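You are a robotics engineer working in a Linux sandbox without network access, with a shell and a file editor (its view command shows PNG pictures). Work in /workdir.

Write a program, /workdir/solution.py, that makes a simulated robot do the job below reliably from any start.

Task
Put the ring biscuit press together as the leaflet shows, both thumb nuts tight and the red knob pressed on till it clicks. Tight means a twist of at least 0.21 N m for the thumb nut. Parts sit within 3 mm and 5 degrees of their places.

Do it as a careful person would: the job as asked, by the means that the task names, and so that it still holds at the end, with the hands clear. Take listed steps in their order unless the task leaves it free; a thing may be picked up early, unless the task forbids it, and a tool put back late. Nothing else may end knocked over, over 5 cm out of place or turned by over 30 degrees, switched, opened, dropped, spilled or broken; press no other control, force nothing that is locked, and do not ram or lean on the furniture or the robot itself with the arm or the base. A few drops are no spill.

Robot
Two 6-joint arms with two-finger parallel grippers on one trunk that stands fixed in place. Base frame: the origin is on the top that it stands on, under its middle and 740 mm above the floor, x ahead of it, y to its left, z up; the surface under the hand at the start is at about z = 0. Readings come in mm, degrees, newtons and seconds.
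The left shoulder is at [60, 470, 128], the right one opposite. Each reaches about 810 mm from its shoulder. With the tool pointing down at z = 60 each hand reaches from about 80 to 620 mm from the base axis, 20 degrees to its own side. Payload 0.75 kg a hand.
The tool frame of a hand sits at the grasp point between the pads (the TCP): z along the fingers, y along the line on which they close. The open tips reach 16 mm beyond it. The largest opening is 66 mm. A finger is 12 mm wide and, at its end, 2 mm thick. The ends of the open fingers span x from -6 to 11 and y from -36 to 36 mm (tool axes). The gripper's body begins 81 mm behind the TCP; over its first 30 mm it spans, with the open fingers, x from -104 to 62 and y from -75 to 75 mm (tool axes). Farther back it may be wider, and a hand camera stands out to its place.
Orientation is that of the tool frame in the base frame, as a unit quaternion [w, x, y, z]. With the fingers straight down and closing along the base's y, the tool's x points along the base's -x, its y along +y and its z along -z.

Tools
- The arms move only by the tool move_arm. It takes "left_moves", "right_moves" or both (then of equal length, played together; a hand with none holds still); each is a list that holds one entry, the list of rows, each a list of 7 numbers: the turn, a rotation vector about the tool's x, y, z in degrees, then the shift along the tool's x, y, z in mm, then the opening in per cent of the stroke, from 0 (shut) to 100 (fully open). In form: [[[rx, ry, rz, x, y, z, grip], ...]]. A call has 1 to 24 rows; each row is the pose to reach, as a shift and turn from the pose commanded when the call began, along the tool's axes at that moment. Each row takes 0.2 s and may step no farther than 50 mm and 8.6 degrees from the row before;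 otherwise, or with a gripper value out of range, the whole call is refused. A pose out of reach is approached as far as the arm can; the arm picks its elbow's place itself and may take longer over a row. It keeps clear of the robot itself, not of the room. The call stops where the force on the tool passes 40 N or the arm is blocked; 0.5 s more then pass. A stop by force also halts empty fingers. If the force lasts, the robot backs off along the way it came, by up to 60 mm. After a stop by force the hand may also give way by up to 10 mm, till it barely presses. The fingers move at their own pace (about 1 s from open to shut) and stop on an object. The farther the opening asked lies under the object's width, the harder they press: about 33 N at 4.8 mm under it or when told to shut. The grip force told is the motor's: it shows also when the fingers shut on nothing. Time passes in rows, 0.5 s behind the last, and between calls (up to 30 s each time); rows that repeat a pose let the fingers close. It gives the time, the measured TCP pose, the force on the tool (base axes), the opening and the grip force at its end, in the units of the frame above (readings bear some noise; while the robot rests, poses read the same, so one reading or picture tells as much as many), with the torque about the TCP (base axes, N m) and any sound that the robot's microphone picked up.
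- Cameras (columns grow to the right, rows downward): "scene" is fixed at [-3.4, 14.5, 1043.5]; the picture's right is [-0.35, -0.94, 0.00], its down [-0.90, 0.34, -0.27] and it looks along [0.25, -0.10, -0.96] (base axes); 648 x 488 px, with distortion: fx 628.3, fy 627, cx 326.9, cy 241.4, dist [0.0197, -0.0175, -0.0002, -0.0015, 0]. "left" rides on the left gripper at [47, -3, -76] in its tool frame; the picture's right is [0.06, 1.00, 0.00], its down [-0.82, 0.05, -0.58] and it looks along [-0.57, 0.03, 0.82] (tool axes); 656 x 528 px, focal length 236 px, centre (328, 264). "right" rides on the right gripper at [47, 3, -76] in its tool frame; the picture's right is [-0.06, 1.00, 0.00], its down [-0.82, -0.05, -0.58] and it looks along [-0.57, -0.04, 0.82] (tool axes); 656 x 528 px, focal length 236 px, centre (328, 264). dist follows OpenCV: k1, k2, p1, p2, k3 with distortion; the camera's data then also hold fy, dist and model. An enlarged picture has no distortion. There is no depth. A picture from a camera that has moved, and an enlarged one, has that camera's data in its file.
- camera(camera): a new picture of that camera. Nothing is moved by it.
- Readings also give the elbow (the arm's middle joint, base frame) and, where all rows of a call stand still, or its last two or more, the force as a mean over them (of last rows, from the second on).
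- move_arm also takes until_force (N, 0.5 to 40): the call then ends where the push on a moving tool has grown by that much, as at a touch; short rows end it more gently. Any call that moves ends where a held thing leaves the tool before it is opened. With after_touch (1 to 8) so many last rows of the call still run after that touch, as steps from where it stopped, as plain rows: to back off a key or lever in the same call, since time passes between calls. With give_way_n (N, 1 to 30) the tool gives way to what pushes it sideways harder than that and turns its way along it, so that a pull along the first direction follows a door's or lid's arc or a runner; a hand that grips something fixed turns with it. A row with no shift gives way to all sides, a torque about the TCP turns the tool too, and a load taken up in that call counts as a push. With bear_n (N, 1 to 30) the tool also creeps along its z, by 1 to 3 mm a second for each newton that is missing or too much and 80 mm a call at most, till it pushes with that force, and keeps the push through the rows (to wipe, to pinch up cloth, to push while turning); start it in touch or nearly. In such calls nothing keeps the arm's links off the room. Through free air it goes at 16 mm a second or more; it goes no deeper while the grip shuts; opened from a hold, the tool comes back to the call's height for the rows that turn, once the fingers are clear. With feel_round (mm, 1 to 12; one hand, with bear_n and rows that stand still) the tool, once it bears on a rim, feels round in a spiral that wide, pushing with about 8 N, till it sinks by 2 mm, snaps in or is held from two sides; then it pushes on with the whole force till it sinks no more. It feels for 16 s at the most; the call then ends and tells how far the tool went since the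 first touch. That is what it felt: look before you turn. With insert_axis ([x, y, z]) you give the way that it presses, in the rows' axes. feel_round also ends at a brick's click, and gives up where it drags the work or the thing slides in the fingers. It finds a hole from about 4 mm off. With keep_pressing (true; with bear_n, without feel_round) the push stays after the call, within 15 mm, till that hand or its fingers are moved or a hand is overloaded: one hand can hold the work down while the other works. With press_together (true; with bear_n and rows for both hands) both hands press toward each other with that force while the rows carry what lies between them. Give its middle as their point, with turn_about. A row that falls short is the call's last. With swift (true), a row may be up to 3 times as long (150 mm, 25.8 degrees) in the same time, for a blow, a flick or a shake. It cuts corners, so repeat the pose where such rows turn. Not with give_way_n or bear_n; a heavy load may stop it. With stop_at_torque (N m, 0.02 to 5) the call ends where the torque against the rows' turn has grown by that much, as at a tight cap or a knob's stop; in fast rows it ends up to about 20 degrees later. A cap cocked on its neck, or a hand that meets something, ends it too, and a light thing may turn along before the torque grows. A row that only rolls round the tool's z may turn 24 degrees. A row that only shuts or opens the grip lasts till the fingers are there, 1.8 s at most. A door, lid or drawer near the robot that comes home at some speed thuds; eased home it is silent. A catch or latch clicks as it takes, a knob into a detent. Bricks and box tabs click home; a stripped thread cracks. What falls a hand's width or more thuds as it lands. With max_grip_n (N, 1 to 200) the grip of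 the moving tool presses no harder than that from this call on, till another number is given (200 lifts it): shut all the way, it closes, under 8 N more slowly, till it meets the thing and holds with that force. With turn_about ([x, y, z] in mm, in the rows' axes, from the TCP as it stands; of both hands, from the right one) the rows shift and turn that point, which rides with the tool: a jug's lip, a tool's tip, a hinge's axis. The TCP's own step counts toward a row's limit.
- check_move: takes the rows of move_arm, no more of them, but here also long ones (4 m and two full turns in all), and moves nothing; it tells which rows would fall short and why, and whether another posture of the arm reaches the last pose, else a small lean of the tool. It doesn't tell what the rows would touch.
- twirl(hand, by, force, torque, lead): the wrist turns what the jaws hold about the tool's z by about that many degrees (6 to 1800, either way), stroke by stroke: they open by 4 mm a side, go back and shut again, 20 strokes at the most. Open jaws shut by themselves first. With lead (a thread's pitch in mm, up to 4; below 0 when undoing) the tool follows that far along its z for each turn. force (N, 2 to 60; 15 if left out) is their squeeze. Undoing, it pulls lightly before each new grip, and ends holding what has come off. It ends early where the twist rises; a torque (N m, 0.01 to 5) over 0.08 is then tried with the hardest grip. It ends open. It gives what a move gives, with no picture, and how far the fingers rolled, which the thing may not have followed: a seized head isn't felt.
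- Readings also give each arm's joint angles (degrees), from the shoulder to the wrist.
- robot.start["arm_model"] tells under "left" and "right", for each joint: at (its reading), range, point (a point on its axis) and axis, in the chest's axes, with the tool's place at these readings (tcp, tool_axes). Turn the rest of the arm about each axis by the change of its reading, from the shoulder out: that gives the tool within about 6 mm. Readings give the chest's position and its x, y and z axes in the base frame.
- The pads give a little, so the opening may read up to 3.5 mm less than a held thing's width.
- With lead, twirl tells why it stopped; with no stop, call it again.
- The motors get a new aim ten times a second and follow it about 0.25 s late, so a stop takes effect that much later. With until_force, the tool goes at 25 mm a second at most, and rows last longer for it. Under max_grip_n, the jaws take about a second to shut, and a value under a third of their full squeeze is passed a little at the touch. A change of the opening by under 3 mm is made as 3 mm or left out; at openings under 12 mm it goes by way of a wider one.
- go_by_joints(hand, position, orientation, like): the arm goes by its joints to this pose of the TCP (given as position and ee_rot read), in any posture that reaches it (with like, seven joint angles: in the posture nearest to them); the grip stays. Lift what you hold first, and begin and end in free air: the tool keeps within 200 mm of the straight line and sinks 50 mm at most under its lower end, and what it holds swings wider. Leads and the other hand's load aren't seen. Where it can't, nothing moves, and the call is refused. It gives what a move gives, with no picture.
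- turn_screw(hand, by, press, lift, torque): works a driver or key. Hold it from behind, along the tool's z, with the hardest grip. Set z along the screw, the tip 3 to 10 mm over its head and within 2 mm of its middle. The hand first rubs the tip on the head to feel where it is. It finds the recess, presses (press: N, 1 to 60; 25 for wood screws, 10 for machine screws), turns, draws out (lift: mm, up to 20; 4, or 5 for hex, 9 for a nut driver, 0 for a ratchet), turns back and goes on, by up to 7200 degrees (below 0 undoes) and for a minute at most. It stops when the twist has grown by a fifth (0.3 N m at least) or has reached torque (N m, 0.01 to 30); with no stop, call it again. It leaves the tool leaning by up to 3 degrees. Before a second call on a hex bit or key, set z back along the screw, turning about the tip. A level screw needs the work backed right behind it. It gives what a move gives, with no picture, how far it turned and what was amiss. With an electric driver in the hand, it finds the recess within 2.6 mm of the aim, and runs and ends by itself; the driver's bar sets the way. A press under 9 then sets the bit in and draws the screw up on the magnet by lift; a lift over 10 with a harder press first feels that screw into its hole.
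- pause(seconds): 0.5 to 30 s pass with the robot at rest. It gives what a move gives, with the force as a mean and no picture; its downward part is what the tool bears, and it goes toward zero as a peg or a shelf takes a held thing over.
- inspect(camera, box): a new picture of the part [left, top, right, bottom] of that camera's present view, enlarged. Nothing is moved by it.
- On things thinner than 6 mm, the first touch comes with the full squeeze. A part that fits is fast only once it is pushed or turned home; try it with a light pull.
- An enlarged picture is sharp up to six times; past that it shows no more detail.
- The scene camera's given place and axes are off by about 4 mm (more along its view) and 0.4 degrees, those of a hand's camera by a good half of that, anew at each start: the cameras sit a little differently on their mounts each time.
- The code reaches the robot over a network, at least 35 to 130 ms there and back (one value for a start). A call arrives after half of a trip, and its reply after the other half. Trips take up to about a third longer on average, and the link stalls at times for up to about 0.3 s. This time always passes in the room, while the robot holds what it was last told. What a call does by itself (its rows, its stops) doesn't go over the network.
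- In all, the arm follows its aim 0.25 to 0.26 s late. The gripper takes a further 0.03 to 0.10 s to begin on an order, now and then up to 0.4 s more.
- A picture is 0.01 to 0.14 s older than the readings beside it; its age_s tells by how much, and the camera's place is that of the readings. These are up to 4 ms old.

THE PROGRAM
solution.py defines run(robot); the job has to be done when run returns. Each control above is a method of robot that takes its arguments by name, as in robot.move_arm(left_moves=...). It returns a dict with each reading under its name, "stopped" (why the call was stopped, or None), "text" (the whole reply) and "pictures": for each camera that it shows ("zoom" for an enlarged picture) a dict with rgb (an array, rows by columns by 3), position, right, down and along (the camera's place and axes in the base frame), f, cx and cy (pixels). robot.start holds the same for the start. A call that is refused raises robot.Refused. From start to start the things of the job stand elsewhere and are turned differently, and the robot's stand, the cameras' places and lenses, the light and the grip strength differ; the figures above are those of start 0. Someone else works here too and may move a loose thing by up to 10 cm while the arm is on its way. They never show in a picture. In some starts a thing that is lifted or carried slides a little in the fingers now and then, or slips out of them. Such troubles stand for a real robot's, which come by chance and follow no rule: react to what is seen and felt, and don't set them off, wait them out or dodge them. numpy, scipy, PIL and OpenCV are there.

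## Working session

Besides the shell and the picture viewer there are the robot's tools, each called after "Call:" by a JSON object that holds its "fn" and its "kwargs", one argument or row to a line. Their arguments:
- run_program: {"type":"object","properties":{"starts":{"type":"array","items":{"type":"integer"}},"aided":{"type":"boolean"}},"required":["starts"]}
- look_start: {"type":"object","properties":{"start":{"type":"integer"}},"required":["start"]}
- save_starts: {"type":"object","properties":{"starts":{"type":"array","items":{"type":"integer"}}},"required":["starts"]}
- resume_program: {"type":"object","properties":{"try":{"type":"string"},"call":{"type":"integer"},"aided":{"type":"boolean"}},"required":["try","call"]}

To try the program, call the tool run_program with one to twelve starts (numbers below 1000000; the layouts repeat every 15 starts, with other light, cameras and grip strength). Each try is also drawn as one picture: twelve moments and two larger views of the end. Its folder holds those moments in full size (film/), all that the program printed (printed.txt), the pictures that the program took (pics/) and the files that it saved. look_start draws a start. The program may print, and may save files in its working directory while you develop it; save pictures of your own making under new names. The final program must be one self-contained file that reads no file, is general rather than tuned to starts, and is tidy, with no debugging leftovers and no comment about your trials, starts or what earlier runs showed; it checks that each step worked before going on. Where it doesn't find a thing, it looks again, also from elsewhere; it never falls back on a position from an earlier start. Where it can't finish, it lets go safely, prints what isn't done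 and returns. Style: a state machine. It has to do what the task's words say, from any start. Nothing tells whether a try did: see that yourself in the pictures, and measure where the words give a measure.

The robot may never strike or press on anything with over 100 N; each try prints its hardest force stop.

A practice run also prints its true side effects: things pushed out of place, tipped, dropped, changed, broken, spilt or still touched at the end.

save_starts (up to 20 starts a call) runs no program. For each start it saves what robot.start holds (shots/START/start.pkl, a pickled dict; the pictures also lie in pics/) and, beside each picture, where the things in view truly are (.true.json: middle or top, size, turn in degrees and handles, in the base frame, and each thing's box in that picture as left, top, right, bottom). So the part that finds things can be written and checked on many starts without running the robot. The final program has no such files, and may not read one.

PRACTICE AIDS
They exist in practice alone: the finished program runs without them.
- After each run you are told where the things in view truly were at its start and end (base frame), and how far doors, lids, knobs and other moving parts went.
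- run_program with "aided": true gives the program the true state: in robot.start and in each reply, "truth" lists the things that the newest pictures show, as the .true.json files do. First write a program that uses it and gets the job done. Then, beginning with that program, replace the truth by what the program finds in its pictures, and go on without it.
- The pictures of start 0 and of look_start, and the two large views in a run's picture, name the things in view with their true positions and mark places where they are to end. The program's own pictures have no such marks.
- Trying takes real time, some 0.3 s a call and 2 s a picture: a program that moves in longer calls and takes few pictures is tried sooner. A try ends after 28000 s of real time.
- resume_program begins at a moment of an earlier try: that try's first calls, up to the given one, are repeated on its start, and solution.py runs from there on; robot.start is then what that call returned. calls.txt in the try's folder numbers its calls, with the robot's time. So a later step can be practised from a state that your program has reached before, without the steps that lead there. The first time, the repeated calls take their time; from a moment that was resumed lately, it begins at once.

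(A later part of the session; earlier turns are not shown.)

Call:
{"fn": "run_program", "kwargs": {
  "starts": [65,66,67,69,71,72,74,75],
  "aided": true
}}

```text
start 65: the program ran to its end; ended at 1368 s after 681 calls; force stops 0; side effects: none; picture: runs/025_start65/film.png
truly, at the start (base frame, mm): press stand middle [307.0, 62.0, 100.0], turned -89.0 degrees; catch dish middle [153.0, -106.0, 9.0], turned 97.0 degrees; wide yoke middle [285.0, 370.0, 13.0], turned 53.0 degrees; die cup middle [247.0, -190.0, 20.0], turned -90.0 degrees; ring die middle [247.0, -260.0, 23.0], turned -90.0 degrees; dough barrel middle [324.0, -109.0, 52.0], turned 140.0 degrees; plunger middle [310.0, -203.0, 72.0], turned 23.0 degrees; spacer sleeve middle [391.0, 387.0, 51.0], turned -101.0 degrees; spacer sleeve middle [379.0, 329.0, 51.0], turned -101.0 degrees; narrow bridge middle [247.0, 238.0, 14.0], turned 172.0 degrees; thumb nut middle [375.0, 278.0, 16.0], turned 79.0 degrees; thumb nut middle [353.0, 227.0, 16.0], turned 79.0 degrees; palm knob middle [457.0, -177.0, 21.0], turned -97.0 degrees; draining board middle [307.0, -180.0, 8.0], turned -90.0 degrees; press leaflet middle [581.0, 89.0, 133.0], turned -89.0 degrees; peg board middle [303.0, 328.0, 14.0], turned -101.0 degrees
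truly, at the end (base frame, mm): press stand middle [307.0, 62.0, 100.0], turned -89.0 degrees; catch dish middle [307.0, 63.0, 28.0], turned 84.0 degrees; wide yoke middle [306.0, 62.0, 80.0], turned -89.0 degrees; die cup middle [307.0, 62.0, 83.0], turned -115.0 degrees; dough barrel middle [307.0, 62.0, 124.0], turned -154.0 degrees; plunger middle [307.0, 62.0, 169.0], turned 21.0 degrees; spacer sleeve middle [306.0, 124.0, 127.0], turned -147.0 degrees; spacer sleeve middle [307.0, 0.0, 127.0], turned -131.0 degrees; narrow bridge middle [306.0, 62.0, 176.0], turned 91.0 degrees; thumb nut middle [307.0, 0.0, 190.0], turned -24.0 degrees; thumb nut middle [306.0, 124.0, 190.0], turned 6.0 degrees; palm knob middle [307.0, 62.0, 237.0], turned 137.0 degrees; tea towel middle [320.0, -477.0, 22.0], its own corners [[342.0, -392.0, 1.0], [265.0, -500.0, 1.0], [273.0, -562.0, 15.0], [410.0, -421.0, 1.0]], 23% lying open; peg board middle [303.0, 327.0, 14.0], turned -101.0 degrees; draining board middle [312.0, -178.0, 8.0], turned -91.0 degrees
Trouble at the cup: let go on purpose
Trouble at the die: let go on purpose
Trouble at the nut: let go on purpose
A nut is tight: the twist was read as 0.46 N m.
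A nut is tight: the twist was read as 0.43 N m.
Trouble at the knob: let go on purpose
The press is put together.

start 66: the program ran to its end; ended at 1158 s after 599 calls; force stops 0; side effects: none; picture: runs/025_start66/film.png
truly, at the start (base frame, mm): press stand middle [307.0, 70.0, 100.0], turned -90.0 degrees; catch dish middle [247.0, -110.0, 17.0], turned -90.0 degrees; wide yoke middle [199.0, 231.0, 12.0], turned 164.0 degrees; die cup middle [247.0, -190.0, 20.0], turned -90.0 degrees; ring die middle [233.0, -316.0, 15.0], turned 4.0 degrees; dough barrel middle [398.0, -101.0, 52.0], turned -63.0 degrees; plunger middle [410.0, -193.0, 72.0], turned -171.0 degrees; spacer sleeve middle [382.0, 395.0, 51.0], turned -90.0 degrees; spacer sleeve middle [382.0, 335.0, 51.0], turned -90.0 degrees; narrow bridge middle [267.0, 444.0, 13.0], turned 70.0 degrees; thumb nut middle [245.0, 335.0, 16.0], turned 81.0 degrees; thumb nut middle [375.0, 230.0, 16.0], turned 90.0 degrees; palm knob middle [337.0, -180.0, 24.0], turned 90.0 degrees; draining board middle [307.0, -180.0, 8.0], turned -90.0 degrees; peg board middle [307.0, 320.0, 14.0], turned -90.0 degrees; press leaflet middle [576.0, 47.0, 133.0], turned -89.0 degrees
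truly, at the end (base frame, mm): press stand middle [307.0, 70.0, 100.0], turned -90.0 degrees; catch dish middle [308.0, 70.0, 28.0], turned -58.0 degrees; wide yoke middle [308.0, 70.0, 80.0], turned 90.0 degrees; die cup middle [307.0, 70.0, 83.0], turned 142.0 degrees; dough barrel middle [307.0, 71.0, 124.0], turned -12.0 degrees; plunger middle [307.0, 70.0, 169.0], turned -158.0 degrees; spacer sleeve middle [307.0, 132.0, 127.0], turned -124.0 degrees; spacer sleeve middle [307.0, 8.0, 127.0], turned -116.0 degrees; narrow bridge middle [307.0, 70.0, 176.0], turned -90.0 degrees; thumb nut middle [307.0, 132.0, 190.0], turned 89.0 degrees; thumb nut middle [307.0, 8.0, 190.0], turned 35.0 degrees; palm knob middle [306.0, 70.0, 237.0], turned 147.0 degrees; tea towel middle [320.0, -477.0, 22.0], its own corners [[342.0, -392.0, 1.0], [265.0, -500.0, 1.0], [273.0, -562.0, 15.0], [410.0, -421.0, 1.0]], 23% lying open; peg board middle [307.0, 320.0, 14.0], turned -90.0 degrees; draining board middle [307.0, -180.0, 8.0], turned -90.0 degrees
Trouble at the die: let go on purpose
Trouble at the nut: let go on purpose
A nut is tight: the twist was read as 0.43 N m.
A nut is tight: the twist was read as 0.41 N m.
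Trouble at the knob: let go on purpose
The press is put together.

start 67: the program ran to its end; ended at 1553 s after 845 calls; force stops 0; side effects: none; picture: runs/025_start67/film.png
truly, at the start (base frame, mm): press stand middle [313.0, 26.0, 100.0], turned -89.0 degrees; catch dish middle [247.0, -160.0, 17.0], turned -90.0 degrees; wide yoke middle [207.0, 344.0, 13.0], turned -60.0 degrees; die cup middle [247.0, -240.0, 20.0], turned -90.0 degrees; ring die middle [112.0, -151.0, 15.0], turned -178.0 degrees; dough barrel middle [408.0, -226.0, 52.0], turned -72.0 degrees; plunger middle [272.0, -338.0, 72.0], turned -147.0 degrees; spacer sleeve middle [387.0, 348.0, 51.0], turned -91.0 degrees; spacer sleeve middle [386.0, 288.0, 51.0], turned -91.0 degrees; narrow bridge middle [305.0, 283.0, 14.0], turned -92.0 degrees; thumb nut middle [221.0, 177.0, 16.0], turned 132.0 degrees; thumb nut middle [301.0, 173.0, 16.0], turned -21.0 degrees; palm knob middle [325.0, -193.0, 24.0], turned 64.0 degrees; press leaflet middle [581.0, 15.0, 133.0], turned -90.0 degrees; draining board middle [307.0, -230.0, 8.0], turned -90.0 degrees; peg board middle [310.0, 275.0, 14.0], turned -91.0 degrees
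truly, at the end (base frame, mm): press stand middle [313.0, 25.0, 100.0], turned -89.0 degrees; catch dish middle [312.0, 25.0, 28.0], turned -38.0 degrees; wide yoke middle [314.0, 25.0, 80.0], turned 91.0 degrees; die cup middle [314.0, 26.0, 83.0], turned -82.0 degrees; dough barrel middle [314.0, 26.0, 124.0], turned -48.0 degrees; plunger middle [313.0, 25.0, 169.0], turned -161.0 degrees; spacer sleeve middle [314.0, -37.0, 127.0], turned -56.0 degrees; spacer sleeve middle [312.0, 87.0, 127.0], turned -121.0 degrees; narrow bridge middle [314.0, 25.0, 176.0], turned -89.0 degrees; thumb nut middle [314.0, -37.0, 190.0], turned -47.0 degrees; thumb nut middle [312.0, 87.0, 190.0], turned -58.0 degrees; palm knob middle [313.0, 25.0, 237.0], turned -56.0 degrees; tea towel middle [320.0, -527.0, 22.0], its own corners [[342.0, -442.0, 1.0], [265.0, -550.0, 1.0], [273.0, -612.0, 15.0], [410.0, -471.0, 1.0]], 23% lying open; peg board middle [310.0, 275.0, 14.0], turned -91.0 degrees; draining board middle [307.0, -230.0, 8.0], turned -90.0 degrees
Trouble at the yoke: let go on purpose
Trouble at the die: let go on purpose
Trouble at the die: the die is not where it seemed to be
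Trouble at the die: the die is not where it seemed to be
Trouble at the die: no way to take it
Trouble at the bridge: let go on purpose
Trouble at the nut: let go on purpose
A nut is tight: the twist was read as 0.34 N m.
A nut is tight: the twist was read as 0.33 N m.
Trouble at the knob: let go on purpose
The press is put together.

start 69: the program ran to its end; ended at 1158 s after 630 calls; force stops 0; side effects: none; picture: runs/025_start69/film.png
truly, at the start (base frame, mm): press stand middle [395.0, 12.0, 100.0], turned -109.0 degrees; catch dish middle [290.0, -166.0, 17.0], turned -88.0 degrees; wide yoke middle [252.0, 346.0, 13.0], turned 44.0 degrees; die cup middle [293.0, -245.0, 20.0], turned -88.0 degrees; ring die middle [296.0, -315.0, 23.0], turned -88.0 degrees; dough barrel middle [509.0, -221.0, 20.0], turned 77.0 degrees; plunger middle [362.0, -171.0, 72.0], turned 177.0 degrees; spacer sleeve middle [432.0, 345.0, 51.0], turned -90.0 degrees; spacer sleeve middle [432.0, 285.0, 51.0], turned -90.0 degrees; narrow bridge middle [367.0, 285.0, 14.0], turned -90.0 degrees; thumb nut middle [342.0, 162.0, 16.0], turned 126.0 degrees; thumb nut middle [475.0, 223.0, 12.0], turned 173.0 degrees; palm knob middle [363.0, -312.0, 24.0], turned 9.0 degrees; draining board middle [352.0, -233.0, 8.0], turned -88.0 degrees; peg board middle [357.0, 270.0, 14.0], turned -90.0 degrees; press leaflet middle [631.0, 22.0, 133.0], turned -89.0 degrees
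truly, at the end (base frame, mm): press stand middle [396.0, 11.0, 100.0], turned -110.0 degrees; catch dish middle [396.0, 10.0, 28.0], turned 103.0 degrees; wide yoke middle [396.0, 11.0, 80.0], turned 70.0 degrees; die cup middle [396.0, 12.0, 83.0], turned -61.0 degrees; dough barrel middle [396.0, 11.0, 124.0], turned 151.0 degrees; plunger middle [396.0, 11.0, 169.0], turned -155.0 degrees; spacer sleeve middle [375.0, -48.0, 127.0], turned -71.0 degrees; spacer sleeve middle [418.0, 69.0, 127.0], turned -94.0 degrees; narrow bridge middle [396.0, 11.0, 176.0], turned -110.0 degrees; thumb nut middle [375.0, -47.0, 190.0], turned -23.0 degrees; thumb nut middle [417.0, 69.0, 190.0], turned 58.0 degrees; palm knob middle [395.0, 11.0, 237.0], turned -3.0 degrees; tea towel middle [370.0, -527.0, 22.0], its own corners [[392.0, -442.0, 1.0], [315.0, -550.0, 1.0], [323.0, -612.0, 15.0], [460.0, -471.0, 1.0]], 23% lying open; peg board middle [357.0, 271.0, 14.0], turned -90.0 degrees; draining board middle [352.0, -233.0, 8.0], turned -88.0 degrees
Trouble at the dish: let go on purpose
Trouble at the sleeve: let go on purpose
Trouble at the nut: let go on purpose
A nut is tight: the twist was read as 0.47 N m.
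A nut is tight: the twist was read as 0.49 N m.
Trouble at the knob: let go on purpose
The press is put together.

start 71: the program ran to its end; ended at 1455 s after 815 calls; force stops 0; side effects: none; picture: runs/025_start71/film.png
truly, at the start (base frame, mm): press stand middle [261.0, 42.0, 100.0], turned -85.0 degrees; catch dish middle [197.0, -160.0, 17.0], turned -90.0 degrees; wide yoke middle [159.0, 249.0, 13.0], turned -124.0 degrees; die cup middle [197.0, -240.0, 20.0], turned -90.0 degrees; ring die middle [185.0, -351.0, 20.0], turned -49.0 degrees; dough barrel middle [354.0, -197.0, 52.0], turned 10.0 degrees; plunger middle [315.0, -136.0, 72.0], turned 20.0 degrees; spacer sleeve middle [332.0, 345.0, 51.0], turned -90.0 degrees; spacer sleeve middle [332.0, 285.0, 51.0], turned -90.0 degrees; narrow bridge middle [269.0, 386.0, 13.0], turned -91.0 degrees; thumb nut middle [376.0, 191.0, 11.0], turned 104.0 degrees; thumb nut middle [377.0, 361.0, 9.0], turned -130.0 degrees; palm knob middle [267.0, -321.0, 24.0], turned 124.0 degrees; draining board middle [257.0, -230.0, 8.0], turned -90.0 degrees; press leaflet middle [527.0, 20.0, 133.0], turned -90.0 degrees; peg board middle [257.0, 270.0, 14.0], turned -90.0 degrees
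truly, at the end (base frame, mm): press stand middle [261.0, 42.0, 100.0], turned -85.0 degrees; catch dish middle [261.0, 42.0, 28.0], turned -70.0 degrees; wide yoke middle [261.0, 41.0, 80.0], turned -85.0 degrees; die cup middle [261.0, 42.0, 83.0], turned 169.0 degrees; dough barrel middle [261.0, 43.0, 124.0], turned 26.0 degrees; plunger middle [262.0, 43.0, 169.0], turned 34.0 degrees; spacer sleeve middle [266.0, -20.0, 128.0], turned -56.0 degrees; spacer sleeve middle [256.0, 103.0, 127.0], turned -96.0 degrees; narrow bridge middle [261.0, 42.0, 176.0], turned -85.0 degrees; thumb nut middle [266.0, -20.0, 190.0], turned 3.0 degrees; thumb nut middle [256.0, 104.0, 190.0], turned -160.0 degrees; palm knob middle [267.0, -321.0, 24.0], turned 124.0 degrees; tea towel middle [270.0, -527.0, 22.0], its own corners [[292.0, -442.0, 1.0], [215.0, -550.0, 1.0], [223.0, -612.0, 15.0], [360.0, -471.0, 1.0]], 23% lying open; peg board middle [255.0, 269.0, 14.0], turned -90.0 degrees; draining board middle [257.0, -230.0, 8.0], turned -90.0 degrees
Trouble at the yoke: let go on purpose
Trouble at the cup: let go on purpose
Trouble at the die: let go on purpose
Trouble at the nut: let go on purpose
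A nut is tight: the twist was read as 0.38 N m.
Trouble at the nut: no way to take it
Trouble at the nut: the hand lost its hold on it: None
Trouble at the nut: the hand lost its hold on it: None
Trouble at the nut: the hand lost its hold on it: None
Trouble at the nut: the hand lost its hold on it: None
Trouble at the nut: it does not come tight
Trouble at the nut: it does not come tight
Not done: nut, knob.

start 72: the program ran to its end; ended at 1215 s after 622 calls; force stops 0; side effects: none; picture: runs/025_start72/film.png
truly, at the start (base frame, mm): press stand middle [266.0, 14.0, 100.0], turned -89.0 degrees; catch dish middle [195.0, -160.0, 17.0], turned -90.0 degrees; wide yoke middle [136.0, 285.0, 12.0], turned 111.0 degrees; die cup middle [196.0, -240.0, 20.0], turned -90.0 degrees; ring die middle [196.0, -310.0, 23.0], turned -90.0 degrees; dough barrel middle [298.0, -125.0, 52.0], turned -35.0 degrees; plunger middle [363.0, -270.0, 72.0], turned 149.0 degrees; spacer sleeve middle [332.0, 345.0, 51.0], turned -90.0 degrees; spacer sleeve middle [332.0, 285.0, 51.0], turned -90.0 degrees; narrow bridge middle [267.0, 285.0, 14.0], turned -90.0 degrees; thumb nut middle [225.0, 174.0, 16.0], turned -139.0 degrees; thumb nut middle [374.0, 178.0, 12.0], turned -22.0 degrees; palm knob middle [266.0, -306.0, 24.0], turned -3.0 degrees; press leaflet middle [527.0, 20.0, 133.0], turned -90.0 degrees; draining board middle [255.0, -229.0, 8.0], turned -90.0 degrees; peg board middle [257.0, 270.0, 14.0], turned -90.0 degrees
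truly, at the end (base frame, mm): press stand middle [266.0, 14.0, 100.0], turned -89.0 degrees; catch dish middle [266.0, 14.0, 28.0], turned -89.0 degrees; wide yoke middle [266.0, 14.0, 80.0], turned -89.0 degrees; die cup middle [266.0, 15.0, 83.0], turned 155.0 degrees; dough barrel middle [267.0, 15.0, 124.0], turned -25.0 degrees; plunger middle [267.0, 15.0, 169.0], turned -119.0 degrees; spacer sleeve middle [264.0, 76.0, 128.0], turned -123.0 degrees; spacer sleeve middle [267.0, -48.0, 127.0], turned -119.0 degrees; narrow bridge middle [266.0, 14.0, 176.0], turned 91.0 degrees; thumb nut middle [182.0, -427.0, 14.0], turned -66.0 degrees; thumb nut middle [267.0, -48.0, 190.0], turned 133.0 degrees; palm knob middle [266.0, -306.0, 24.0], turned -3.0 degrees; tea towel middle [270.0, -527.0, 22.0], its own corners [[292.0, -442.0, 1.0], [215.0, -550.0, 1.0], [223.0, -612.0, 15.0], [360.0, -471.0, 1.0]], 23% lying open; peg board middle [257.0, 270.0, 14.0], turned -90.0 degrees; draining board middle [255.0, -229.0, 8.0], turned -90.0 degrees
Trouble at the plunger: let go on purpose
Trouble at the bridge: the left arm: stopped in row 6 (left hand): the held thing left the tool; the commanded pose is now the measured one
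Trouble at the nut: let go on purpose
A nut is tight: the twist was read as 0.38 N m.
Trouble at the nut: no way to take it
Trouble at the nut: no way to take it
Trouble at the nut: no way to take it
Trouble at the nut: no way to take it
Trouble at the nut: no way to take it
Trouble at the nut: no way to take it
Trouble at the nut: no way to take it
Not done: nut, knob.

start 74: the program ran to its end; ended at 1302 s after 715 calls; force stops 0; side effects: none; picture: runs/025_start74/film.png
truly, at the start (base frame, mm): press stand middle [307.0, 20.0, 100.0], turned -90.0 degrees; catch dish middle [247.0, -160.0, 17.0], turned -90.0 degrees; wide yoke middle [224.0, 318.0, 13.0], turned 93.0 degrees; die cup middle [247.0, -240.0, 20.0], turned -90.0 degrees; ring die middle [244.0, -367.0, 15.0], turned -158.0 degrees; dough barrel middle [361.0, -123.0, 52.0], turned -44.0 degrees; plunger middle [408.0, -326.0, 72.0], turned 51.0 degrees; spacer sleeve middle [372.0, 327.0, 51.0], turned -95.0 degrees; spacer sleeve middle [368.0, 267.0, 51.0], turned -95.0 degrees; narrow bridge middle [303.0, 272.0, 14.0], turned -95.0 degrees; thumb nut middle [378.0, 206.0, 16.0], turned 103.0 degrees; thumb nut middle [430.0, 152.0, 8.0], turned 141.0 degrees; palm knob middle [456.0, -230.0, 21.0], turned 37.0 degrees; press leaflet middle [577.0, 20.0, 133.0], turned -90.0 degrees; draining board middle [307.0, -230.0, 8.0], turned -90.0 degrees; peg board middle [292.0, 258.0, 14.0], turned -95.0 degrees
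truly, at the end (base frame, mm): press stand middle [307.0, 20.0, 100.0], turned -90.0 degrees; catch dish middle [307.0, 19.0, 28.0], turned -61.0 degrees; wide yoke middle [307.0, 20.0, 80.0], turned -90.0 degrees; die cup middle [307.0, 21.0, 83.0], turned -83.0 degrees; dough barrel middle [308.0, 20.0, 124.0], turned -32.0 degrees; plunger middle [308.0, 19.0, 169.0], turned -109.0 degrees; spacer sleeve middle [307.0, -42.0, 127.0], turned -58.0 degrees; spacer sleeve middle [307.0, 82.0, 127.0], turned -121.0 degrees; narrow bridge middle [307.0, 20.0, 176.0], turned -90.0 degrees; thumb nut middle [307.0, 82.0, 190.0], turned 128.0 degrees; thumb nut middle [307.0, -42.0, 190.0], turned 82.0 degrees; palm knob middle [308.0, 19.0, 237.0], turned -17.0 degrees; tea towel middle [320.0, -527.0, 22.0], its own corners [[342.0, -442.0, 1.0], [265.0, -550.0, 1.0], [273.0, -612.0, 15.0], [410.0, -471.0, 1.0]], 23% lying open; peg board middle [291.0, 259.0, 14.0], turned -95.0 degrees; draining board middle [307.0, -230.0, 8.0], turned -90.0 degrees
Trouble at the die: let go on purpose
Trouble at the plunger: let go on purpose
Trouble at the plunger: the plunger is not where it seemed to be
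Trouble at the nut: let go on purpose
A nut is tight: the twist was read as 0.44 N m.
A nut is tight: the twist was read as 0.48 N m.
Trouble at the knob: let go on purpose
The press is put together.

start 75: the program ran to its end; ended at 1427 s after 787 calls; force stops 0; side effects: none; picture: runs/025_start75/film.png
truly, at the start (base frame, mm): press stand middle [353.0, -16.0, 100.0], turned -3.0 degrees; catch dish middle [232.0, -221.0, 17.0], turned -88.0 degrees; wide yoke middle [213.0, 261.0, 13.0], turned -80.0 degrees; die cup middle [236.0, -301.0, 20.0], turned -88.0 degrees; ring die middle [239.0, -371.0, 23.0], turned -88.0 degrees; dough barrel middle [403.0, -260.0, 52.0], turned 73.0 degrees; plunger middle [371.0, -97.0, 23.0], turned -6.0 degrees; spacer sleeve middle [364.0, 267.0, 51.0], turned -89.0 degrees; spacer sleeve middle [365.0, 207.0, 51.0], turned -89.0 degrees; narrow bridge middle [300.0, 206.0, 14.0], turned -89.0 degrees; thumb nut middle [431.0, 219.0, 8.0], turned -6.0 degrees; thumb nut middle [395.0, 108.0, 16.0], turned 163.0 degrees; palm knob middle [391.0, -370.0, 24.0], turned -174.0 degrees; draining board middle [295.0, -288.0, 8.0], turned -88.0 degrees; peg board middle [290.0, 191.0, 14.0], turned -89.0 degrees; press leaflet middle [577.0, -30.0, 133.0], turned -90.0 degrees
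truly, at the end (base frame, mm): press stand middle [354.0, -16.0, 100.0], turned -2.0 degrees; catch dish middle [355.0, -15.0, 28.0], turned 6.0 degrees; wide yoke middle [355.0, -15.0, 80.0], turned 178.0 degrees; die cup middle [355.0, -15.0, 83.0], turned 27.0 degrees; dough barrel middle [355.0, -15.0, 124.0], turned 65.0 degrees; plunger middle [355.0, -15.0, 169.0], turned -3.0 degrees; spacer sleeve middle [417.0, -18.0, 127.0], turned -35.0 degrees; spacer sleeve middle [293.0, -14.0, 127.0], turned -84.0 degrees; narrow bridge middle [354.0, -16.0, 176.0], turned 177.0 degrees; thumb nut middle [416.0, -18.0, 190.0], turned 50.0 degrees; thumb nut middle [292.0, -14.0, 190.0], turned 103.0 degrees; palm knob middle [355.0, -15.0, 237.0], turned 146.0 degrees; tea towel middle [320.0, -577.0, 22.0], its own corners [[342.0, -492.0, 1.0], [265.0, -600.0, 1.0], [273.0, -662.0, 15.0], [410.0, -521.0, 1.0]], 23% lying open; draining board middle [295.0, -288.0, 8.0], turned -88.0 degrees; peg board middle [290.0, 191.0, 14.0], turned -89.0 degrees
Trouble at the sleeve: it does not go in
Trouble at the bridge: let go on purpose
Trouble at the nut: let go on purpose
A nut is tight: the twist was read as 0.42 N m.
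Trouble at the nut: the nut did not come up
A nut is tight: the twist was read as 0.48 N m.
Trouble at the knob: let go on purpose
The press is put together.
```

```bash
cd /workdir && ls && wc -l src/*.py solution.py && cat build.sh && cat lg.sh && cat exp/drop.py && ls runs | tail -30
```

```text
__pycache__
build.sh
exp
lg.sh
mont.py
pics
runs
shots
solution.py
src
src_v1
start0
sub.py
view
worlds
worlds2
worlds_det
   140 src/a_geom.py
   211 src/b_shapes.py
    64 src/c_parts.py
   254 src/d_fit.py
   274 src/d_search.py
    79 src/e_kin.py
    75 src/f_model.py
   149 src/g_arm.py
   422 src/h_plan.py
   116 src/i_rig.py
   649 src/x_job.py
   139 src/y_dev.py
     2 src/z_run.py
  2598 solution.py
  5172 total
#!/bin/bash
# ./build.sh            -> final solution.py ; ./build.sh dev [extra files] -> with logging
cd /workdir
if [ "$1" = dev ]; then shift; cat src/[a-x]_*.py src/y_dev.py "$@" exp/trace.py > solution.py
else cat src/[a-x]_*.py src/z_run.py > solution.py; fi
python -m py_compile solution.py
#!/bin/bash
# compact log: ./lg.sh file-or-run-prefix [extra regex to drop]
f=$1; [ -f "$f" ] || f=$(ls runs/$1*/log.txt)
grep -h -v -E "    move [lr]|STATE (reach |grasp|check_hold|carry|lift|inspect_part|verify|choose|insert|tick_off|spin|align)|${2:-XXXX}" $f | sed -E 's/ sd \[.*//; s/ +/ /g; s/\[ /[/g; s/ \]/]/g; s/^\[([0-9]+) [0-9]+s ([0-9]+)\]/\1 \2/; s/([0-9])\.([] ])/\1\2/g' | cut -c1-${W:-190}
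_drive = Arm.drive
RNG = np.random.default_rng(int(time.time() * 1e6) % 2 ** 31 + os.getpid())
ODDS = dict(dish=.3, yoke=.2, cup=.3, die=.3, barrel=.2, plunger=.2, sleeve=.2, bridge=.4, nut=.7, knob=.7)
TO_DROP = {k for k, p in ODDS.items() if RNG.random() < p}
def drive(self, path):
    if self.held and DEV['state'] == 'carry' and self.held.kind in TO_DROP:
        TO_DROP.remove(self.held.kind)
        self.travel(path[:max(int(len(path) * RNG.uniform(0.05, 0.8)), 2)])
        log('INJECTED DROP', describe(self.load))
        self.grip(min(self.width + 8, OPEN)); self.grip(0)
        raise Trouble('let go on purpose')
    return _drive(self, path)
Arm.drive = drive
022_start36
022_start39
022_start40
022_start41
022_start43
022_start46
023_start38
023_start45
023_start47
023_start48
023_start49
023_start51
023_start55
023_start58
024_start60
024_start61
024_start62
024_start63
024_start64
024_start68
024_start70
024_start73
025_start65
025_start66
025_start67
025_start69
025_start71
025_start72
025_start74
025_start75
```

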